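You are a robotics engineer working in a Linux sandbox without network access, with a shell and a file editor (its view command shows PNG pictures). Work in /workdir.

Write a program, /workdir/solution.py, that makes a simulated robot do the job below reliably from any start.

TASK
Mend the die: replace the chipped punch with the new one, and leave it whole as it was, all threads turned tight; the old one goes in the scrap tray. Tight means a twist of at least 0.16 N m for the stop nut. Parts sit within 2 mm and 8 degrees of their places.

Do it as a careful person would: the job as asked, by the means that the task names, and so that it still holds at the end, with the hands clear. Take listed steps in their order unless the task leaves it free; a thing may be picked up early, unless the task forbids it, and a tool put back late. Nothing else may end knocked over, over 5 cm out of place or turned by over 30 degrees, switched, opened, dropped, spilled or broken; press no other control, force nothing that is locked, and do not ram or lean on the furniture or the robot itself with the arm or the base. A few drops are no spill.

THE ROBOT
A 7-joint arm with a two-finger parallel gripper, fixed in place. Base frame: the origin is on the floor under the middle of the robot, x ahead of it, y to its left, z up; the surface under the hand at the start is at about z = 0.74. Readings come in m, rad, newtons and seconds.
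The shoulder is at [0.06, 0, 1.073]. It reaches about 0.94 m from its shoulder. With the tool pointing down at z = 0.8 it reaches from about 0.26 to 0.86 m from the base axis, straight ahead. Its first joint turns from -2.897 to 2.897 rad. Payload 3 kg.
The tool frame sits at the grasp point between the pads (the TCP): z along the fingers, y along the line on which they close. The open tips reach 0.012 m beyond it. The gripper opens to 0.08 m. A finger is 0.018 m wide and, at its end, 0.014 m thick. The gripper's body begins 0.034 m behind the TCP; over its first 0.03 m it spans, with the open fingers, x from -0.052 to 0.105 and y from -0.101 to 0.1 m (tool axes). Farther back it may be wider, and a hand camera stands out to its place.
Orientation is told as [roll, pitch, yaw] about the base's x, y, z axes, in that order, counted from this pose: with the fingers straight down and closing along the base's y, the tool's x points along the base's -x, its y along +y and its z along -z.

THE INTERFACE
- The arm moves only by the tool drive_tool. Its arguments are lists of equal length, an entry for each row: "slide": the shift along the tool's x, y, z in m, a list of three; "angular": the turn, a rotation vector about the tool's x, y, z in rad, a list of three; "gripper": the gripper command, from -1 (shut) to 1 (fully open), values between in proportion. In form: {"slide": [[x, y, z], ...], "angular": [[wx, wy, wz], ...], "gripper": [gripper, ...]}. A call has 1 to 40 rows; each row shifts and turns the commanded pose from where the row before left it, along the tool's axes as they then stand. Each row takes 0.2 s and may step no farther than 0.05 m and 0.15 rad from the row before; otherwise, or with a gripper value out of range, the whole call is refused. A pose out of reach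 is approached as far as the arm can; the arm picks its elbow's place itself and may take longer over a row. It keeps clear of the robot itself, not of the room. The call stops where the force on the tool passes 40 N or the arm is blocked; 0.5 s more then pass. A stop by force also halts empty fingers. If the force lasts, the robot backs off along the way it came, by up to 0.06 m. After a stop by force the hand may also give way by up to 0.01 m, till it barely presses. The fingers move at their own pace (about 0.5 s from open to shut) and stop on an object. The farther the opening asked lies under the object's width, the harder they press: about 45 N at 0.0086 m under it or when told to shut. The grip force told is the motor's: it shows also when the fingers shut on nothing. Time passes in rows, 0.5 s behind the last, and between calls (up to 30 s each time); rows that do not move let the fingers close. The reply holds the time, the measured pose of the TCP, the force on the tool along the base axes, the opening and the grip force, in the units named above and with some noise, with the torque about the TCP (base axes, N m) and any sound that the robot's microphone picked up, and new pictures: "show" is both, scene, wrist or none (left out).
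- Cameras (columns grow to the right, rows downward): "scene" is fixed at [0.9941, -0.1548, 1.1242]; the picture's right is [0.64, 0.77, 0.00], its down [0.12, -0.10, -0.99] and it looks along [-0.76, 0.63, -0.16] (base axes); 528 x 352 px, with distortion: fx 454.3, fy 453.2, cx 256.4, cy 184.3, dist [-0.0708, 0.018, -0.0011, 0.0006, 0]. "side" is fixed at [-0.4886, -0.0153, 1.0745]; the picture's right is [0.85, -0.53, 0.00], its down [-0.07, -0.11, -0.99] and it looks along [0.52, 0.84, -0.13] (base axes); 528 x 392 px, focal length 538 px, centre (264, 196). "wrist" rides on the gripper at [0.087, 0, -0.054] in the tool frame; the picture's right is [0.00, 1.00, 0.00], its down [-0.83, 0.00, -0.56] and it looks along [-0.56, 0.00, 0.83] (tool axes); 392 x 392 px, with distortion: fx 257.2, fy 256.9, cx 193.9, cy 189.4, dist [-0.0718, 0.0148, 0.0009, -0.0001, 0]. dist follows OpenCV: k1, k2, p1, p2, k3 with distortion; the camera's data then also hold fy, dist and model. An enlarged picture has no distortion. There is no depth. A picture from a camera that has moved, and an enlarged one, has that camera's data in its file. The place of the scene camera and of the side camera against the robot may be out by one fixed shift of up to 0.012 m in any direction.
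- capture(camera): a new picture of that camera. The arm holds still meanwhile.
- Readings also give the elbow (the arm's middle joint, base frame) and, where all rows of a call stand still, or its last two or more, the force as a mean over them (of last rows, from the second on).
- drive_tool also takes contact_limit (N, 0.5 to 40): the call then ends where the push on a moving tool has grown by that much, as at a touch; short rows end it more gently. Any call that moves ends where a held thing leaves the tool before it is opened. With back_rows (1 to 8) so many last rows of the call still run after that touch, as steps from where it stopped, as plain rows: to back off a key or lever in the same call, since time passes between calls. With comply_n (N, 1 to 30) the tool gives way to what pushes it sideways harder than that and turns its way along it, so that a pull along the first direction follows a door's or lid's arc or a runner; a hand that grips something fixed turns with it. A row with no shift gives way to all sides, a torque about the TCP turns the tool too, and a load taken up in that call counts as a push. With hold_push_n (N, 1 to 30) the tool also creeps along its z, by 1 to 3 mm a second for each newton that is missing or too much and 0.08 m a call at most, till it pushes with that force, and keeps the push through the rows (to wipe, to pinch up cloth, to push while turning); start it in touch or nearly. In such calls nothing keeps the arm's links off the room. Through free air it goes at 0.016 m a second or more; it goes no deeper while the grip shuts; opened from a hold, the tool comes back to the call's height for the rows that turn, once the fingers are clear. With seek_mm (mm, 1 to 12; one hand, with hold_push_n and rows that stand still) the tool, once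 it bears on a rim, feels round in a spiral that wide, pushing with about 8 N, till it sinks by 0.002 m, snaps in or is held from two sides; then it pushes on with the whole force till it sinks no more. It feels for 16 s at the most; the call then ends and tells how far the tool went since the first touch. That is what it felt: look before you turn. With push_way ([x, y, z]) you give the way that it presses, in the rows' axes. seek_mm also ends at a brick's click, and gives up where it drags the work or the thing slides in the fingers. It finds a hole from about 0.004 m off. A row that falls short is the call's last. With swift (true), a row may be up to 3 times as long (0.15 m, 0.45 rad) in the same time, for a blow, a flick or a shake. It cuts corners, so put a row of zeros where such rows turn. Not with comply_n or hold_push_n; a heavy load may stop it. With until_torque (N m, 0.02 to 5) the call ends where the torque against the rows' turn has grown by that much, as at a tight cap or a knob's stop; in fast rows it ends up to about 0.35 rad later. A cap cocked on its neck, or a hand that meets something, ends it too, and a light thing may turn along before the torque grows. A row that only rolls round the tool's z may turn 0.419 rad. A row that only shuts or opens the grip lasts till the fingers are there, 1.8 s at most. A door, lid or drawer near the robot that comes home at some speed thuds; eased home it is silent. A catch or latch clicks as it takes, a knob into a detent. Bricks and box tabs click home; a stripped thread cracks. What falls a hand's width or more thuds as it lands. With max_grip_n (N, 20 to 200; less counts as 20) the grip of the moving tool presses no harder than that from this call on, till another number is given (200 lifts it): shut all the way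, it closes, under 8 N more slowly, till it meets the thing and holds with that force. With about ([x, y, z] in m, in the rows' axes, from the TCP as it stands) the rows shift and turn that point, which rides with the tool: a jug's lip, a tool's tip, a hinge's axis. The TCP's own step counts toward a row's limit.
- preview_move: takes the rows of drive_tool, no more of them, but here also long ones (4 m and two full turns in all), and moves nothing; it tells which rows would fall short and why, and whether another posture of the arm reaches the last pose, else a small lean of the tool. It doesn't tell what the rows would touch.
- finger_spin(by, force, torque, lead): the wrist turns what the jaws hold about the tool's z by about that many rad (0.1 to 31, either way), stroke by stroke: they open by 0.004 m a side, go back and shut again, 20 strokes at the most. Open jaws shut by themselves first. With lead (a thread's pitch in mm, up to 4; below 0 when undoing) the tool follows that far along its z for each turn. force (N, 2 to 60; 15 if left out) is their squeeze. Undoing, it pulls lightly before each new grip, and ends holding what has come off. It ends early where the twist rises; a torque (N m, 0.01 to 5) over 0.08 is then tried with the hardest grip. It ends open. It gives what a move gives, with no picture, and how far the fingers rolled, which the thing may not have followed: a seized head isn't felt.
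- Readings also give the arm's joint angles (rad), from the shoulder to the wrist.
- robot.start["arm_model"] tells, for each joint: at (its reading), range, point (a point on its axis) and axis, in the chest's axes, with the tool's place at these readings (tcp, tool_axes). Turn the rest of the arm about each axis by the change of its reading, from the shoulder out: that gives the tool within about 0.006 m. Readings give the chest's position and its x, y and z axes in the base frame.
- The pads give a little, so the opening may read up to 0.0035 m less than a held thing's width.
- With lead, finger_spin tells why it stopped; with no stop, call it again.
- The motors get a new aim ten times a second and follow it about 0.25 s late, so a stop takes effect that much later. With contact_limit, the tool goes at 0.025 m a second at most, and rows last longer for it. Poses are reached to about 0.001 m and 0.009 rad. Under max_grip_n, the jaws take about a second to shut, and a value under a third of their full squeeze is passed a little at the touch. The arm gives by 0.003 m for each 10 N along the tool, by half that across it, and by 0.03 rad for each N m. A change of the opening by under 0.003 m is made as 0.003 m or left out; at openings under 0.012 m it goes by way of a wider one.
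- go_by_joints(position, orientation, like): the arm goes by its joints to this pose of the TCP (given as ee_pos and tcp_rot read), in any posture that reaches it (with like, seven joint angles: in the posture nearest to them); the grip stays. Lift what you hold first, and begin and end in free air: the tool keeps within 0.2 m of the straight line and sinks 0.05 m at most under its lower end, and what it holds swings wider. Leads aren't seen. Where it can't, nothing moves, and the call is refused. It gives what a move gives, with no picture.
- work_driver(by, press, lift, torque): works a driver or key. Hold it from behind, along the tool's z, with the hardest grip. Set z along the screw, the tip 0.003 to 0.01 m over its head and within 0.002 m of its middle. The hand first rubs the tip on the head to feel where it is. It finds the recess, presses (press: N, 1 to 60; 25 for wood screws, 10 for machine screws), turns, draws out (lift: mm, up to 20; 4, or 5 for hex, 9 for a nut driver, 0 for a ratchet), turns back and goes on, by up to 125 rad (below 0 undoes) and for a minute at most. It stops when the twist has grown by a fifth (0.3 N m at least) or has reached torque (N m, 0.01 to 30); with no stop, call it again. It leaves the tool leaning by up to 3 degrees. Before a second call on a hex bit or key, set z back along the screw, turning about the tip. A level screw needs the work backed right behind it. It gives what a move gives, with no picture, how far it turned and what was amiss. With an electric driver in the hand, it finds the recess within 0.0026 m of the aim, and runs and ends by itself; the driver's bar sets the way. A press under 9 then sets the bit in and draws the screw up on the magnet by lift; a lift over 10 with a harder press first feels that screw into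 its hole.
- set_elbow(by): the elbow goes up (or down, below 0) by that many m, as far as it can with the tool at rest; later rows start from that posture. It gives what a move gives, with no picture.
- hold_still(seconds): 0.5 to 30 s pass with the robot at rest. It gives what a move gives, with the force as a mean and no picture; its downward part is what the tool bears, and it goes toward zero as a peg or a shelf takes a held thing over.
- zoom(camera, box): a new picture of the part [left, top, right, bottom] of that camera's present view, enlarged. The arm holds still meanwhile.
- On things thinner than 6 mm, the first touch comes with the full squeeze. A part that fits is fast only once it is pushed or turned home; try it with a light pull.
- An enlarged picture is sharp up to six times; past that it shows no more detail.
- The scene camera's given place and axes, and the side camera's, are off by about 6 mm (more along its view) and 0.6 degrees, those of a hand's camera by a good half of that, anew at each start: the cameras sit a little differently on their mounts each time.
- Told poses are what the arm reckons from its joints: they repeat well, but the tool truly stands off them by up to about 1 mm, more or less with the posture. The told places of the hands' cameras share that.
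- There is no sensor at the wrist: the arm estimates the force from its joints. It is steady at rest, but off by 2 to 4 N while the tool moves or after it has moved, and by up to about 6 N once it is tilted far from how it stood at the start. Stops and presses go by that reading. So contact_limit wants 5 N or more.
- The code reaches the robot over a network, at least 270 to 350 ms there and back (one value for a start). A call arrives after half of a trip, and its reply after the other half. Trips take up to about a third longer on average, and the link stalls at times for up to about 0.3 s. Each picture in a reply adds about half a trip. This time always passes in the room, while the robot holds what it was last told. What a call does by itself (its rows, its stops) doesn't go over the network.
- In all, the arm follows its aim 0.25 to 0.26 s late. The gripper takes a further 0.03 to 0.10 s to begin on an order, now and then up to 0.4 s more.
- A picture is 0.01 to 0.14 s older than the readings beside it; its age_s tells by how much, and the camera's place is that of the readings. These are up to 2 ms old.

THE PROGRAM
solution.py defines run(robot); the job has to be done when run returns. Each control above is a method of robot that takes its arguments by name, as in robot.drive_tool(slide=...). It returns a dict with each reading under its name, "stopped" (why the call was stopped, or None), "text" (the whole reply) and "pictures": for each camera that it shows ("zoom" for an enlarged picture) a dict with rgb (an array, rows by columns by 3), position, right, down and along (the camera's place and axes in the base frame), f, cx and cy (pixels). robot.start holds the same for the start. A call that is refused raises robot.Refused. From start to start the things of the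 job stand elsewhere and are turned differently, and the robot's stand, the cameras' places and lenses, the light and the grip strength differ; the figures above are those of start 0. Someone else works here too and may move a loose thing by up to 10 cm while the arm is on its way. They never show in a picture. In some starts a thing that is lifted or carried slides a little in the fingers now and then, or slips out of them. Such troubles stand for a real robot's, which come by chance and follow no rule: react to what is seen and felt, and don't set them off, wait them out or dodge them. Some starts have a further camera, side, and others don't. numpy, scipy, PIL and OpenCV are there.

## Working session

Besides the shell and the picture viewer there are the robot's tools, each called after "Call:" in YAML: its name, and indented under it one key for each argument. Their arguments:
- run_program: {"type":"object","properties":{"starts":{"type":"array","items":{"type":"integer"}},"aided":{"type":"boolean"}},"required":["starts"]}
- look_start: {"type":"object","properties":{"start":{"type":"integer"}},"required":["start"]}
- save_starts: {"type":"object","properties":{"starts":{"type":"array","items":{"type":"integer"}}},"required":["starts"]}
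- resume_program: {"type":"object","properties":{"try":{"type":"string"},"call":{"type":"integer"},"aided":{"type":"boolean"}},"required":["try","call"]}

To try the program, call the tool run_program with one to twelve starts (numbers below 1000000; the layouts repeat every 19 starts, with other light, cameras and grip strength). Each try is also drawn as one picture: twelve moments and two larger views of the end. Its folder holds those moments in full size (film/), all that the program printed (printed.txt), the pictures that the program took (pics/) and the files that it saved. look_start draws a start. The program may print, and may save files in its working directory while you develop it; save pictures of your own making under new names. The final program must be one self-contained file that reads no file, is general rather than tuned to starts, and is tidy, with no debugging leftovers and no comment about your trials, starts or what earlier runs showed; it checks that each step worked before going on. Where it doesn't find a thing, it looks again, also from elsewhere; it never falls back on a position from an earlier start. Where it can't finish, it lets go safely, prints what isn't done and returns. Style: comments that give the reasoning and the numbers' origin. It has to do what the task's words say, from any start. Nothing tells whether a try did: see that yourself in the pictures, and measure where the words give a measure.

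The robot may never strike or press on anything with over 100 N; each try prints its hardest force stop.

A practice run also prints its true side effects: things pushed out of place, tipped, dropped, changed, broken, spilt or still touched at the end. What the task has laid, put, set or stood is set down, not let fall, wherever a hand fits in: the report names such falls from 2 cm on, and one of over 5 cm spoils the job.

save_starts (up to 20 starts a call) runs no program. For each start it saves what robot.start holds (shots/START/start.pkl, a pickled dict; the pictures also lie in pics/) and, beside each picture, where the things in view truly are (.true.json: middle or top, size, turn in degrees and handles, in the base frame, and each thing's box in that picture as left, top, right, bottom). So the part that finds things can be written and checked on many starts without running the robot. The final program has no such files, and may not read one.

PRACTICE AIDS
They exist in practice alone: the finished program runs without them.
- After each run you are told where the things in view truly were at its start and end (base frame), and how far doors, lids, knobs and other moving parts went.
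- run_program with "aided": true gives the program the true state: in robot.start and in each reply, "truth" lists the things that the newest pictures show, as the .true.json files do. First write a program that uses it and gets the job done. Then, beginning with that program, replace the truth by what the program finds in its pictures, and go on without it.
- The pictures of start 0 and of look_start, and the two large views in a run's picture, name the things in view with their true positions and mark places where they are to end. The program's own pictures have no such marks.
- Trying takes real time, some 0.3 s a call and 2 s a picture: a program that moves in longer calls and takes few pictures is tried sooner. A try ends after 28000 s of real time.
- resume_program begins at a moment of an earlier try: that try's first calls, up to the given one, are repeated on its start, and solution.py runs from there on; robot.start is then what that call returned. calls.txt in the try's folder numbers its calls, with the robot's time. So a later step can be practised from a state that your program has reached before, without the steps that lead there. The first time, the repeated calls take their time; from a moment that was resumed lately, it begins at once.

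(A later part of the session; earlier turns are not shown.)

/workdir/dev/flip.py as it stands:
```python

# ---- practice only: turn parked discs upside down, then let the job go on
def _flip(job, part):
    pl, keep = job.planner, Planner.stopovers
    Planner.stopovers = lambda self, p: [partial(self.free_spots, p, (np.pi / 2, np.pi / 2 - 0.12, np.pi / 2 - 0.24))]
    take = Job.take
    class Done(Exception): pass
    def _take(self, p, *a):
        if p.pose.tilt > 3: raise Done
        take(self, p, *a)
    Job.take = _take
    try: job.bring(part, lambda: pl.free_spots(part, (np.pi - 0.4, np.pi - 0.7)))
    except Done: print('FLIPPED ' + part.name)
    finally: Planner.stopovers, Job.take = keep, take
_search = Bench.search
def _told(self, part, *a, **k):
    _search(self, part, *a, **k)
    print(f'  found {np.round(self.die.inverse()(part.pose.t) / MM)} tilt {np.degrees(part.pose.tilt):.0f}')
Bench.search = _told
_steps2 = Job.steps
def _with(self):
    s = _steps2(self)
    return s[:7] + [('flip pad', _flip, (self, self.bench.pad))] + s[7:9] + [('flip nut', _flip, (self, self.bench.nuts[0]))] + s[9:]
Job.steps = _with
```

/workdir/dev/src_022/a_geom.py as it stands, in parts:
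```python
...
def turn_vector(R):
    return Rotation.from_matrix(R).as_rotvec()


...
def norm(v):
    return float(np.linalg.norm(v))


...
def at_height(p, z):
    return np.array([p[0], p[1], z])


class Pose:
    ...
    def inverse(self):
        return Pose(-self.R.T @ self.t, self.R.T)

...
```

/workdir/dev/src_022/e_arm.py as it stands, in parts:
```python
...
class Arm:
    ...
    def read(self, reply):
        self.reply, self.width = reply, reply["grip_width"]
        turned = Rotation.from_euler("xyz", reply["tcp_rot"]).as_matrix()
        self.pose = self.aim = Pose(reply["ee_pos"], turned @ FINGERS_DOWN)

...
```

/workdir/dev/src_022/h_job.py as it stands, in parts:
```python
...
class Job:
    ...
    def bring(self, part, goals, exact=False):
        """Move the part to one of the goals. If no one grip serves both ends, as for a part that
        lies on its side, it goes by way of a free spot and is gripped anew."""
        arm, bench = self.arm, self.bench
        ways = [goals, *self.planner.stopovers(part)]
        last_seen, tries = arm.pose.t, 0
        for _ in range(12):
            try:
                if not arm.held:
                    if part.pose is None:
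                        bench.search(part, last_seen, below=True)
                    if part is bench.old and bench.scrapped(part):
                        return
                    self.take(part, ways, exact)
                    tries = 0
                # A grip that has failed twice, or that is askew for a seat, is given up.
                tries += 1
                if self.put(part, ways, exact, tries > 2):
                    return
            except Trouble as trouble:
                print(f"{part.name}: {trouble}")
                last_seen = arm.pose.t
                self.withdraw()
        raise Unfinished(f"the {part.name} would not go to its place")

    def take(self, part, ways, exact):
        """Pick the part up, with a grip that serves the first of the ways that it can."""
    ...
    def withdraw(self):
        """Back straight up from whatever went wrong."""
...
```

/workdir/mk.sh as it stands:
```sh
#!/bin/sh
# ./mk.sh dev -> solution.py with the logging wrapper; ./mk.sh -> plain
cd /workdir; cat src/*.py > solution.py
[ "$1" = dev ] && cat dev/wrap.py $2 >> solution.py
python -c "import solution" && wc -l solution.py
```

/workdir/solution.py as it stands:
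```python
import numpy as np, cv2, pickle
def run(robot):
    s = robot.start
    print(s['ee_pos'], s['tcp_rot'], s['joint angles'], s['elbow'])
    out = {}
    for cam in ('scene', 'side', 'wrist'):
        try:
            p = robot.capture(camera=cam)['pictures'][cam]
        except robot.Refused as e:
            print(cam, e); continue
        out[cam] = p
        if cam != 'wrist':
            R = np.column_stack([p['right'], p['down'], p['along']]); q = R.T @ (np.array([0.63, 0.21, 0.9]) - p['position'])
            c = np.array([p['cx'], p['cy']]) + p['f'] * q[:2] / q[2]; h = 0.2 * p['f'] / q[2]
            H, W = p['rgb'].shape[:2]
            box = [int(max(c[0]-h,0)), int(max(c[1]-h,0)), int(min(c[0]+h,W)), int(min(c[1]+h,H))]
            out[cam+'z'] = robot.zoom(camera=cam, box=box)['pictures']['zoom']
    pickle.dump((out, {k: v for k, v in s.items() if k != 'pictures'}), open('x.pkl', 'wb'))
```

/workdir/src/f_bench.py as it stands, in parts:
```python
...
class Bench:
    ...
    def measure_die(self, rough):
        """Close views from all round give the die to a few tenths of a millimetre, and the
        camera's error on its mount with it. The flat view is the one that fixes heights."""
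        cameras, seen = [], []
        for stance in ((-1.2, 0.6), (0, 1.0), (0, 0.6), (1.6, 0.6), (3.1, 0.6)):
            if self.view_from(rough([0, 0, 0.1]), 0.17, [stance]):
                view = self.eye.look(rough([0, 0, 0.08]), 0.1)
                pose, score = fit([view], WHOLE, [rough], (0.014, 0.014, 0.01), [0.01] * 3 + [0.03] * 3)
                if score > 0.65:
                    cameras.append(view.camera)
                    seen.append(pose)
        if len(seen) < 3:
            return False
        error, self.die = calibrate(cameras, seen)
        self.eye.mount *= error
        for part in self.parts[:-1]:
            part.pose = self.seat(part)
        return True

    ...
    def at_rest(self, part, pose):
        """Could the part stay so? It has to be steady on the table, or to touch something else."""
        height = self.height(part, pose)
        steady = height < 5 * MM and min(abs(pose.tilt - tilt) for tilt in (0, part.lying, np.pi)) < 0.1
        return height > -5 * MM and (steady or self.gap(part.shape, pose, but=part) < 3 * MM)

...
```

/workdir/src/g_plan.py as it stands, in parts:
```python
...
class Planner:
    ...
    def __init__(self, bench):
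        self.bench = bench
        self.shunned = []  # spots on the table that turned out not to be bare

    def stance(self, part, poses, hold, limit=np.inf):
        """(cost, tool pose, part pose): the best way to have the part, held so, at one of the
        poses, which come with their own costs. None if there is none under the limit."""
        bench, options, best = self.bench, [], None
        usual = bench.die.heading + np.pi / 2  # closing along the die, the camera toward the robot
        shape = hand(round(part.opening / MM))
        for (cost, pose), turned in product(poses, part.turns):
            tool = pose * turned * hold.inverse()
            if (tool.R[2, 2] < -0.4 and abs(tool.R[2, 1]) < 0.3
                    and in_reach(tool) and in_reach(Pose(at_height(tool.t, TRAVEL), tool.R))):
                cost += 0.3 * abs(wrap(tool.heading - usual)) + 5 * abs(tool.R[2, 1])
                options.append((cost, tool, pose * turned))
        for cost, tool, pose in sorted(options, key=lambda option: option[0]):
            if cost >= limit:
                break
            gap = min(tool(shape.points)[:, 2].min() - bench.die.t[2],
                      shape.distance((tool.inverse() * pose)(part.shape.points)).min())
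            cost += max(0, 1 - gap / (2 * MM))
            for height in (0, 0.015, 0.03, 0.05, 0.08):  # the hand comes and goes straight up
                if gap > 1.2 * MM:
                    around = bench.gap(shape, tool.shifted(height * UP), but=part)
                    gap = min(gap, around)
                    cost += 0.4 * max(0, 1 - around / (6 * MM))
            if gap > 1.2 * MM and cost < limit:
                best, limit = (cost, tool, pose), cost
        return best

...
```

View /workdir/pics/a.png

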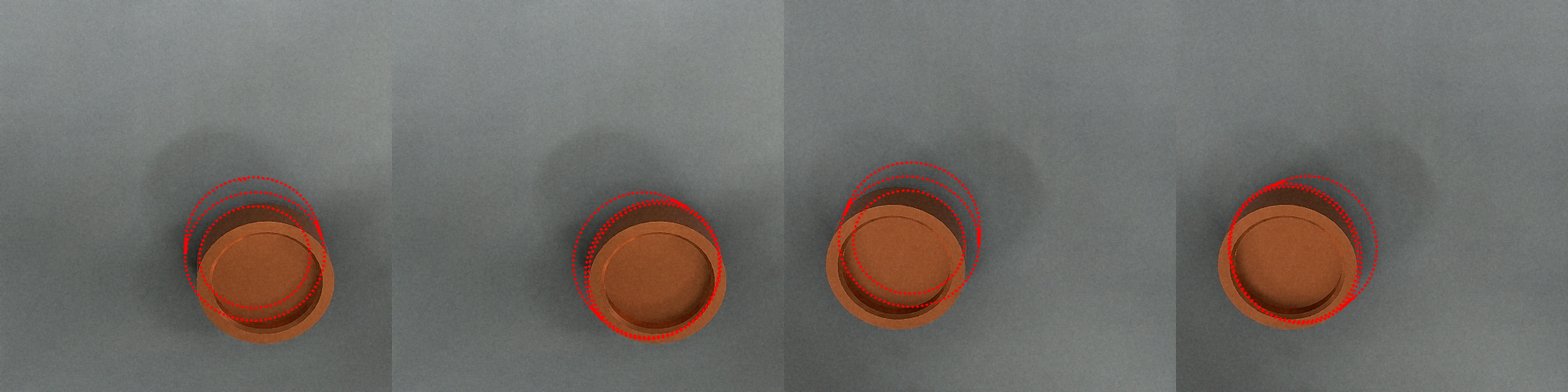

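```bash
cd /workdir && grep -l "arm was blocked" runs/0{18,19,20,21,22}_start*/trace.txt; python - <<'EOF'
def sub(p,a,b):
    s=open(p).read(); assert s.count(a)==1,(p,a,s.count(a)); open(p,'w').write(s.replace(a,b))
sub('src/f_bench.py',"""                seen.append(pose)
            elif not seen:""","""                seen.append(pose)
                point = at_height(pose(part.middle), point[2])
            elif not seen:""")
sub('src/g_plan.py',"""        self.shunned = []  # spots on the table that turned out not to be bare
""","""        self.shunned = []  # spots on the table that turned out not to be bare
        self.bumps = []  # tool poses at which a move met something unforeseen
""")
sub('src/g_plan.py',"""                options.append((cost, tool, pose * turned))
""","""                cost += sum(max(0, 1 - norm(turn_vector(tool.R @ bump.R.T)))
                            for bump in self.bumps if norm((tool.t - bump.t)[:2]) < 0.05)
                options.append((cost, tool, pose * turned))
""")
sub('src/h_job.py',"""                last_seen = arm.pose.t
                self.withdraw()
""","""                last_seen = arm.pose.t
                if arm.held is part or part.pose:
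                    self.planner.bumps += [arm.pose] if arm.reply["stopped"] else []
                self.withdraw()
""")
sub('src/h_job.py',"""                if arm.held is part or part.pose:
                    self.planner.bumps += [arm.pose] if arm.reply["stopped"] else []
""","""                if arm.reply["stopped"] and "left the tool" not in arm.reply["stopped"]:
                    self.planner.bumps.append(arm.pose)
""")
EOF
./mk.sh dev dev/flip.py
```

```text
runs/022_start1/trace.txt
runs/022_start12/trace.txt
runs/022_start4/trace.txt
1561 solution.py
```

Call:
run_program:
  starts: [1,4,12,9]
  aided: true

```text
start 1: the program ran to its end; ended at 3130 s after 923 calls; force stops 0; side effects: none; picture: runs/024_start1/film.png
truly, at the start (base frame, m): die ring middle [0.659, 0.21, 0.769], turned -90.0 degrees; die spring middle [0.659, 0.262, 0.778], turned -90.0 degrees; die spring middle [0.659, 0.158, 0.778], turned -90.0 degrees; punch plate middle [0.66, 0.21, 0.803], turned -90.0 degrees; punch middle [0.752, 0.316, 0.758], turned 132.0 degrees; backing pad middle [0.66, 0.21, 0.824], turned -90.0 degrees; shank plate middle [0.66, 0.21, 0.847], turned -90.0 degrees; stop nut middle [0.659, 0.262, 0.847], turned -90.0 degrees; stop nut middle [0.66, 0.158, 0.847], turned -90.0 degrees; chipped punch middle [0.66, 0.21, 0.804], turned -90.0 degrees; die scrap top [0.679, -0.125, 0.744], turned -90.0 degrees
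truly, at the end (base frame, m): 
  found [-106.   93.    0.] tilt 0
backing pad: it is not where it should be
  found [-136. -143.   12.] tilt 180
FLIPPED backing pad
backing pad: it is not where it should be
  found [-141. -162.   14.] tilt 88
backing pad: it is not where it should be
  found [-141. -170.    0.] tilt 0
left nut: it is not where it should be
  found [   4. -173.   14.] tilt 91
left nut: it is not where it should be
  found [   2. -163.   -3.] tilt 0
left nut: it is not where it should be
  found [ -11. -168.   14.] tilt 90
left nut: it is not where it should be
  found [  -1. -115.   11.] tilt 178
FLIPPED left nut
left nut: there is no room to grip it
  found [  -1. -115.   11.] tilt 179
left nut: there is no room to grip it
  found [  -1. -115.   11.] tilt 178
left nut: there is no room to grip it
  found [  5. -19.  45.] tilt 0
left nut: there is no room to grip it
  found [  -1. -115.   11.] tilt 178
left nut: there is no room to grip it
  found [  -1. -115.   11.] tilt 179
left nut: there is no room to grip it
  found [  -0. -115.   -3.] tilt 0
left nut: twist 0.305 N m at a grip of 45.6 N
right nut: twist 0.273 N m at a grip of 46.3 N
Stopped: the left nut is out of place. Not done: check the die.

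start 4: the program ran to its end; ended at 2067 s after 725 calls; force stops 0; side effects: none; picture: runs/024_start4/film.png
truly, at the start (base frame, m): die ring middle [0.609, 0.46, 0.769], turned -90.0 degrees; die spring middle [0.609, 0.512, 0.778], turned -90.0 degrees; die spring middle [0.609, 0.408, 0.778], turned -90.0 degrees; punch plate middle [0.61, 0.46, 0.803], turned -90.0 degrees; punch middle [0.724, 0.26, 0.751], turned -76.0 degrees; backing pad middle [0.61, 0.46, 0.824], turned -90.0 degrees; shank plate middle [0.61, 0.46, 0.847], turned -90.0 degrees; stop nut middle [0.609, 0.512, 0.847], turned -90.0 degrees; stop nut middle [0.609, 0.408, 0.847], turned -90.0 degrees; chipped punch middle [0.61, 0.46, 0.804], turned -90.0 degrees; die scrap top [0.629, 0.125, 0.744], turned -90.0 degrees; punch stand middle [0.66, 0.263, 0.751], turned -75.0 degrees; scrap tray middle [0.629, 0.125, 0.755], turned -90.0 degrees
truly, at the end (base frame, m): die ring middle [0.609, 0.46, 0.769], turned -90.0 degrees; die spring middle [0.61, 0.512, 0.778], turned -90.0 degrees; die spring middle [0.609, 0.408, 0.778], turned -90.0 degrees; punch plate middle [0.609, 0.46, 0.803], turned -90.0 degrees; punch middle [0.61, 0.46, 0.804], turned -164.0 degrees; backing pad middle [0.61, 0.46, 0.824], turned 179.0 degrees; shank plate middle [0.61, 0.46, 0.847], turned -90.0 degrees; stop nut middle [0.609, 0.512, 0.847], turned -124.0 degrees; stop nut middle [0.609, 0.408, 0.847], turned -93.0 degrees; chipped punch middle [0.629, 0.126, 0.762], turned -123.0 degrees; die scrap top [0.63, 0.125, 0.744], turned -90.0 degrees; punch stand middle [0.66, 0.263, 0.751], turned -75.0 degrees; die leaflet middle [0.886, 0.501, 0.873], turned -94.0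 degrees; scrap tray middle [0.63, 0.125, 0.755], turned -90.0 degrees
  found [208. 100.   7.] tilt 77
backing pad: it is not where it should be
  found [   2. -201.   12.] tilt 180
FLIPPED backing pad
backing pad: it is not where it should be
  found [  12. -221.   17.] tilt 90
backing pad: it is not where it should be
  found [   0. -231.   -0.] tilt 0
left nut: it is not where it should be
  found [   5. -171.   14.] tilt 91
left nut: it is not where it should be
  found [  -0. -161.   12.] tilt 179
FLIPPED left nut
left nut: it is not where it should be
  found [ -11. -175.   15.] tilt 90
left nut: stopped in row 6: the held thing left the tool; the commanded pose is now the me
  found [ -13. -174.   15.] tilt 90
left nut: it is not where it should be
  found [   1. -100.   -1.] tilt 0
left nut: twist 0.297 N m at a grip of 36.1 N
right nut: twist 0.239 N m at a grip of 36.3 N
The die is mended.

start 12: the program ran to its end; ended at 3214 s after 952 calls; force stops 0; side effects: none; picture: runs/024_start12/film.png
truly, at the start (base frame, m): die ring middle [0.65, -0.495, 0.769], turned -135.0 degrees; die spring middle [0.687, -0.458, 0.778], turned -135.0 degrees; die spring middle [0.613, -0.531, 0.778], turned -135.0 degrees; punch plate middle [0.65, -0.495, 0.803], turned -135.0 degrees; punch middle [0.551, -0.507, 0.758], turned 6.0 degrees; backing pad middle [0.65, -0.495, 0.824], turned -135.0 degrees; shank plate middle [0.65, -0.495, 0.847], turned -135.0 degrees; stop nut middle [0.687, -0.458, 0.847], turned -135.0 degrees; stop nut middle [0.613, -0.531, 0.847], turned -135.0 degrees; chipped punch middle [0.65, -0.495, 0.804], turned -135.0 degrees; die scrap top [0.427, -0.746, 0.744], turned -135.0 degrees
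truly, at the end (base frame, m): die ring middle [0.65, -0.495, 0.769], turned -135.0 degrees; die spring middle [0.687, -0.458, 0.778], turned -135.0 degrees; die spring middle [0.613, -0.531, 0.778], turned -135.0 degrees; punch plate middle [0.65, -0.495, 0.803], turned -135.0 degrees; punch middle [0.651, -0.495, 0.804], turned 21.0 degrees; backing pad middle [0.651, -0.495, 0.824], turned -63.0 degrees; shank plate middle [0.651, -0.495, 0.847], turned -135.0 degrees; stop nut middle [0.515, -0.473, 0.746], turned 174.0 degrees; stop nut middle [0.622, -0.367, 0.747], turned -1.0 degrees; chipped punch middle [0.423, -0.739, 0.762], turned -124.0 degrees; die scrap top [0.427, -0.746, 0.744], turned -135.0 degrees; punch stand middle [0.587, -0.7, 0.751], turned -135.0 degrees; scrap tray middle [0.427, -0.746, 0.755], turned -135.0 degrees
  found [ 79. -61.   0.] tilt 0
backing pad: it is not where it should be
  found [   3. -205.   12.] tilt 180
FLIPPED backing pad
backing pad: it is not where it should be
  found [  -4. -245.   12.] tilt 180
backing pad: it is not where it should be
  found [   5. -220.   17.] tilt 90
backing pad: it is not where it should be
  found [-140. -170.   -0.] tilt 0
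left nut: it is not where it should be
  found [  66. -110.   14.] tilt 90
left nut: it is not where it should be
  found [  80. -111.   11.] tilt 179
FLIPPED left nut
left nut: there is no room to grip it
  found [  80. -111.   11.] tilt 178
left nut: there is no room to grip it
  found [ 12. -13.  41.] tilt 0
left nut: there is no room to grip it
  found [  80. -111.   11.] tilt 178
left nut: there is no room to grip it
  found [  80. -111.   11.] tilt 178
left nut: there is no room to grip it
  found [  80. -111.   11.] tilt 178
left nut: there is no room to grip it
  found [  80. -111.   11.] tilt 179
left nut: there is no room to grip it
  found [  80. -111.   11.] tilt 178
left nut: there is no room to grip it
  found [  7. -10.  40.] tilt 0
left nut: there is no room to grip it
  found [  80. -111.   11.] tilt 179
left nut: there is no room to grip it
  found [  80. -111.   11.] tilt 178
left nut: there is no room to grip it
  found [  80. -111.   11.] tilt 179
left nut: there is no room to grip it
Stopped: the left nut would not go to its place. Not done: screw the left nut tight; screw

start 9: the program ran to its end; ended at 3296 s after 992 calls; force stops 0; side effects: none; picture: runs/024_start9/film.png
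truly, at the start (base frame, m): die ring middle [0.759, 0.31, 0.769], turned -90.0 degrees; die spring middle [0.759, 0.362, 0.778], turned -90.0 degrees; die spring middle [0.759, 0.258, 0.778], turned -90.0 degrees; punch plate middle [0.76, 0.31, 0.803], turned -90.0 degrees; punch middle [0.654, 0.196, 0.758], turned 157.0 degrees; backing pad middle [0.76, 0.31, 0.824], turned -90.0 degrees; shank plate middle [0.76, 0.31, 0.847], turned -90.0 degrees; stop nut middle [0.76, 0.362, 0.847], turned -90.0 degrees; stop nut middle [0.76, 0.258, 0.847], turned -90.0 degrees; chipped punch middle [0.76, 0.31, 0.804], turned -90.0 degrees; die scrap top [0.779, -0.025, 0.744], turned -90.0 degrees
truly, at the end (base frame, m): die ring middle [0.759, 0.31, 0.769], turned -90.0 degrees; die spring middle [0.76, 0.362, 0.778], turned -90.0 degrees; die spring middle [0.76, 0.258, 0.778], turned -90.0 degrees; punch plate middle [0.759, 0.31, 0.803], turned -90.0 degrees; punch middle [0.759, 0.309, 0.804], turned 50.0 degrees; backing pad middle [0.759, 0.31, 0.824], turned -150.0 degrees; shank plate middle [0.759, 0.31, 0.847], turned -90.0 degrees; stop nut middle [0.759, 0.362, 0.847], turned -17.0 degrees; stop nut middle [0.759, 0.258, 0.847], turned 88.0 degrees; chipped punch middle [0.779, -0.025, 0.762], turned -123.0 degrees; die scrap top [0.78, -0.025, 0.744], turned -90.0 degrees; punch stand middle [0.86, 0.12, 0.751], turned -90.0 degrees; die leaflet middle [1.033, 0.224, 0.873], turned -96.0 degrees; scrap tray middle [0.78, -0.025, 0.755], turned -90.0 degrees
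  found [ 113. -105.   -0.] tilt 0
new punch: it is not where it should be
  found [ 185. -105.    6.] tilt 77
new punch: it has shifted
new punch: it has shifted
backing pad: it is not where it should be
  found [  -4. -207.   11.] tilt 180
FLIPPED backing pad
backing pad: it is not where it should be
  found [   4. -220.   16.] tilt 90
left nut: it is not where it should be
  found [   4. -171.   13.] tilt 91
left nut: it is not where it should be
  found [  -1. -164.   11.] tilt 179
FLIPPED left nut
left nut: there is no room to grip it
  found [  -1. -164.   11.] tilt 179
left nut: there is no room to grip it
  found [  -0. -164.   11.] tilt 179
left nut: there is no room to grip it
  found [  -1. -164.   11.] tilt 179
left nut: there is no room to grip it
  found [  5. -17.  44.] tilt 0
left nut: there is no room to grip it
  found [  -0. -164.   11.] tilt 179
left nut: it is not where it should be
  found [  -0. -160.   -0.] tilt 0
left nut: twist 0.198 N m at a grip of 42.7 N
right nut: twist 0.172 N m at a grip of 43.1 N
right nut: twist 0.262 N m at a grip of 43.4 N
The die is mended.
```

```bash
cd /workdir && python - <<'EOF'
def sub(p,a,b):
    s=open(p).read(); assert s.count(a)==1,(p,a,s.count(a)); open(p,'w').write(s.replace(a,b))
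sub('src/f_bench.py',"""        height = self.height(part, pose)
        steady =""","""        if all(np.abs(self.die.inverse()(pose(part.middle))) < (0.04, 0.025, 0.058)):
            return False  # that is the brass ring under the punch, which looks like a nut
        height = self.height(part, pose)
        steady =""")
EOF
./mk.sh; awk 'length>110{print FILENAME":"FNR": "length}' src/*.py | wc -l; awk 'length>118{print FILENAME":"FNR": "length}' src/*.py; python -m pyflakes solution.py 2>&1 | head; python -m pycodestyle --max-line-length=120 solution.py 2>&1 | head; grep -h "twist" runs/0{18,19,20}_start*/printed.txt | awk '{print $4}' | sort -n | awk '{a[NR]=$1} END{print NR, a[1],a[2],a[3],a[4],a[int(NR/2)],a[NR]}'; grep -E "tighten" runs/020_start99/trace.txt | cut -c1-175 | sed -n '1,32p'
```

```text
1467 solution.py
20
src/d_find.py:88: 119
src/f_bench.py:232: 119
src/f_bench.py:237: 123
src/g_plan.py:96: 125
python3.13: No module named pyflakes
python3.13: No module named pycodestyle
60 0.109 0.109 0.128 0.172 0.283 0.419
314 drive_tool screw_on/run_down/tighten/go {} t 1039.1 [0.6097, 0.5121, 0.8545] [0.002, 0.004, -2.93] F [-0.7, -0.1, -0.5] M [-0.16, -0.29, -0.02] w 0.0391 0.1 None {}
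315 drive_tool run_down/tighten/twist/go {} t 1040.8 [0.6097, 0.5122, 0.8545] [0.003, 0.003, -3.037] F [-0.6, -0.5, -0.9] M [-0.11, -0.24, -0.03] w 0.0391 0.0 None {}
316 drive_tool tighten/torque/twist/go {} t 1042.3 [0.6097, 0.5121, 0.8543] [0.003, 0.003, -3.069] F [-0.6, -0.3, -0.8] M [-0.17, -0.16, 0.03] w 0.0391 0.0 None {}
317 drive_tool tighten/torque/twist/go {} t 1043.8 [0.6095, 0.5122, 0.8542] [0.003, 0.004, -3.115] F [-0.2, -0.4, -0.3] M [-0.04, -0.17, 0.04] w 0.0391 0.0 None {}
318 drive_tool tighten/torque/twist/go {} t 1045.2 [0.6096, 0.5121, 0.8542] [0.004, 0.002, 3.131] F [-0.4, -0.4, -0.4] M [-0.15, -0.17, 0.05] w 0.0391 0.1 None {}
319 drive_tool tighten/torque/twist/go {} t 1046.7 [0.6097, 0.5119, 0.8551] [0.003, 0.002, 3.089] F [-0.3, -0.4, -1.2] M [-0.06, -0.18, -0.09] w 0.0391 0.0 None {}
320 drive_tool tighten/torque/twist/go {} t 1048.1 [0.609, 0.5125, 0.8547] [0.004, 0.002, 3.051] F [-0.3, -1.3, -0.4] M [-0.03, -0.07, 0.02] w 0.0391 0.1 None {}
321 drive_tool tighten/torque/twist/go {} t 1049.6 [0.6098, 0.5131, 0.8548] [0.003, 0.002, 3.012] F [-0.9, -1.4, -1.0] M [-0.03, -0.16, 0.06] w 0.0391 0.1 None {}
322 drive_tool tighten/torque/twist/go {} t 1051.0 [0.6099, 0.513, 0.8548] [0.004, 0.002, 2.97] F [-1.1, -0.9, -0.7] M [-0.04, -0.25, 0.12] w 0.0391 0.0 None {}
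323 drive_tool tighten/torque/twist/go {} t 1052.5 [0.61, 0.5128, 0.8546] [0.003, 0.002, 2.929] F [-0.7, -0.3, -0.8] M [-0.16, -0.03, 0.12] w 0.0391 0.0 None {}
324 drive_tool tighten/torque/twist/go {} t 1054.0 [0.61, 0.5127, 0.8545] [0.004, 0.002, 2.887] F [-0.7, -0.2, -0.9] M [-0.15, -0.17, 0.06] w 0.0391 0.0 None {}
325 drive_tool tighten/torque/twist/go {} t 1055.4 [0.6097, 0.5128, 0.8551] [0.0, 0.003, 2.847] F [-0.1, -0.9, -1.8] M [-0.14, -0.22, 0.01] w 0.0391 0.0 None {}
326 drive_tool tighten/torque/twist/go {} t 1056.9 [0.6096, 0.5128, 0.855] [-0.002, 0.004, 2.81] F [-0.6, -0.7, -1.5] M [0.02, -0.06, 0.07] w 0.0391 0.0 None {}
327 drive_tool tighten/torque/twist/go {} t 1058.4 [0.6097, 0.5127, 0.8549] [0.0, 0.004, 2.768] F [-0.4, -0.8, -1.1] M [-0.06, -0.18, -0.01] w 0.0391 0.0 None {}
328 drive_tool screw_on/run_down/tighten/grip {'max_grip_n': 200} t 1059.8 [0.6098, 0.5121, 0.8547] [0.0, 0.004, 2.768] F [-1.3, -2.6, -0.8] M [-0.15, -0.18, -0.01] w 0.0269 4
329 drive_tool run_down/tighten/twist/go {} t 1068.5 [0.6097, 0.5123, 0.8547] [0.0, -0.002, 1.279] F [0.4, -0.6, -0.7] M [-0.13, -0.01, 0.28] w 0.0265 44.9 None {}
330 drive_tool tighten/torque/twist/go {} t 1070.0 [0.6097, 0.5124, 0.8547] [0.0, -0.002, 1.234] F [1.1, -1.4, -0.3] M [-0.05, -0.06, 0.34] w 0.0269 45.0 None {}
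331 drive_tool tighten/torque/twist/go {} t 1071.4 [0.6097, 0.5123, 0.8546] [0.0, 0.002, 1.197] F [0.6, -1.3, -0.8] M [-0.17, 0.07, 0.17] w 0.0265 45.4 None {}
332 drive_tool tighten/torque/twist/go {} t 1072.9 [0.6096, 0.5122, 0.8546] [0.0, 0.002, 1.157] F [0.5, -0.9, -1.5] M [-0.06, -0.04, 0.28] w 0.0265 44.9 None {}
333 drive_tool tighten/torque/twist/go {} t 1074.4 [0.6096, 0.5122, 0.8546] [0.0, 0.002, 1.119] F [0.7, -0.8, -1.1] M [-0.11, 0.0, 0.29] w 0.0269 44.6 None {}
334 drive_tool tighten/torque/twist/go {} t 1075.9 [0.6097, 0.5122, 0.8546] [0.0, 0.002, 1.079] F [0.9, -1.6, -0.7] M [-0.06, -0.09, 0.31] w 0.0269 44.9 None {}
335 drive_tool tighten/torque/twist/go {} t 1077.4 [0.6097, 0.5122, 0.8546] [0.0, 0.002, 1.046] F [1.3, -1.5, -0.5] M [-0.04, -0.04, 0.45] w 0.0269 45.2 None {}
336 drive_tool tighten/torque/twist/go {} t 1078.9 [0.6097, 0.5122, 0.8546] [0.0, 0.002, 1.003] F [1.2, -1.9, -0.4] M [-0.05, 0.04, 0.53] w 0.0269 45.3 None {}
337 drive_tool tighten/torque/twist/go {} t 1080.4 [0.6096, 0.5122, 0.8546] [0.0, 0.002, 0.964] F [0.8, -2.0, -0.7] M [0.0, -0.08, 0.47] w 0.0269 45.4 None {}
338 drive_tool tighten/torque/twist/go {} t 1081.8 [0.6095, 0.5121, 0.8546] [0.0, -0.002, 0.916] F [0.4, -1.6, -0.2] M [0.04, -0.01, 0.43] w 0.0269 44.9 None {}
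339 drive_tool tighten/torque/twist/go {} t 1083.2 [0.6096, 0.5121, 0.8546] [0.0, -0.002, 0.876] F [0.8, -1.1, -0.7] M [-0.04, -0.11, 0.46] w 0.0272 44.9 None {}
340 drive_tool tighten/torque/twist/go {} t 1084.7 [0.6095, 0.5121, 0.8546] [0.0, -0.001, 0.838] F [0.6, -1.0, -0.6] M [-0.15, -0.17, 0.32] w 0.0272 45.3 None {}
341 drive_tool tighten/torque/twist/go {} t 1086.2 [0.6095, 0.512, 0.8546] [0.0, -0.002, 0.796] F [0.3, -0.5, -0.2] M [-0.15, -0.1, 0.37] w 0.0269 44.8 None {}
342 drive_tool screw_on/run_down/tighten/grip {'max_grip_n': 200} t 1087.6 [0.6095, 0.512, 0.8546] [0.0, -0.002, 0.787] F [0.3, -0.4, -0.1] M [-0.06, -0.06, 0.22] w 0.0401 0.2
376 drive_tool screw_on/run_down/tighten/go {} t 1312.4 [0.6092, 0.4084, 0.8551] [0.002, 0.005, -3.046] F [0.3, -1.9, -0.6] M [0.03, -0.09, -0.01] w 0.0405 0.0 None {}
377 drive_tool run_down/tighten/twist/go {} t 1314.1 [0.6092, 0.4082, 0.855] [0.002, 0.004, 3.14] F [0.8, -1.4, -0.6] M [0.0, 0.01, 0.06] w 0.0405 0.0 None {}
378 drive_tool tighten/torque/twist/go {} t 1315.6 [0.6093, 0.4081, 0.8549] [0.002, 0.003, 3.099] F [0.6, -1.5, -0.7] M [-0.01, -0.19, 0.01] w 0.0405 0.0 None {}
```

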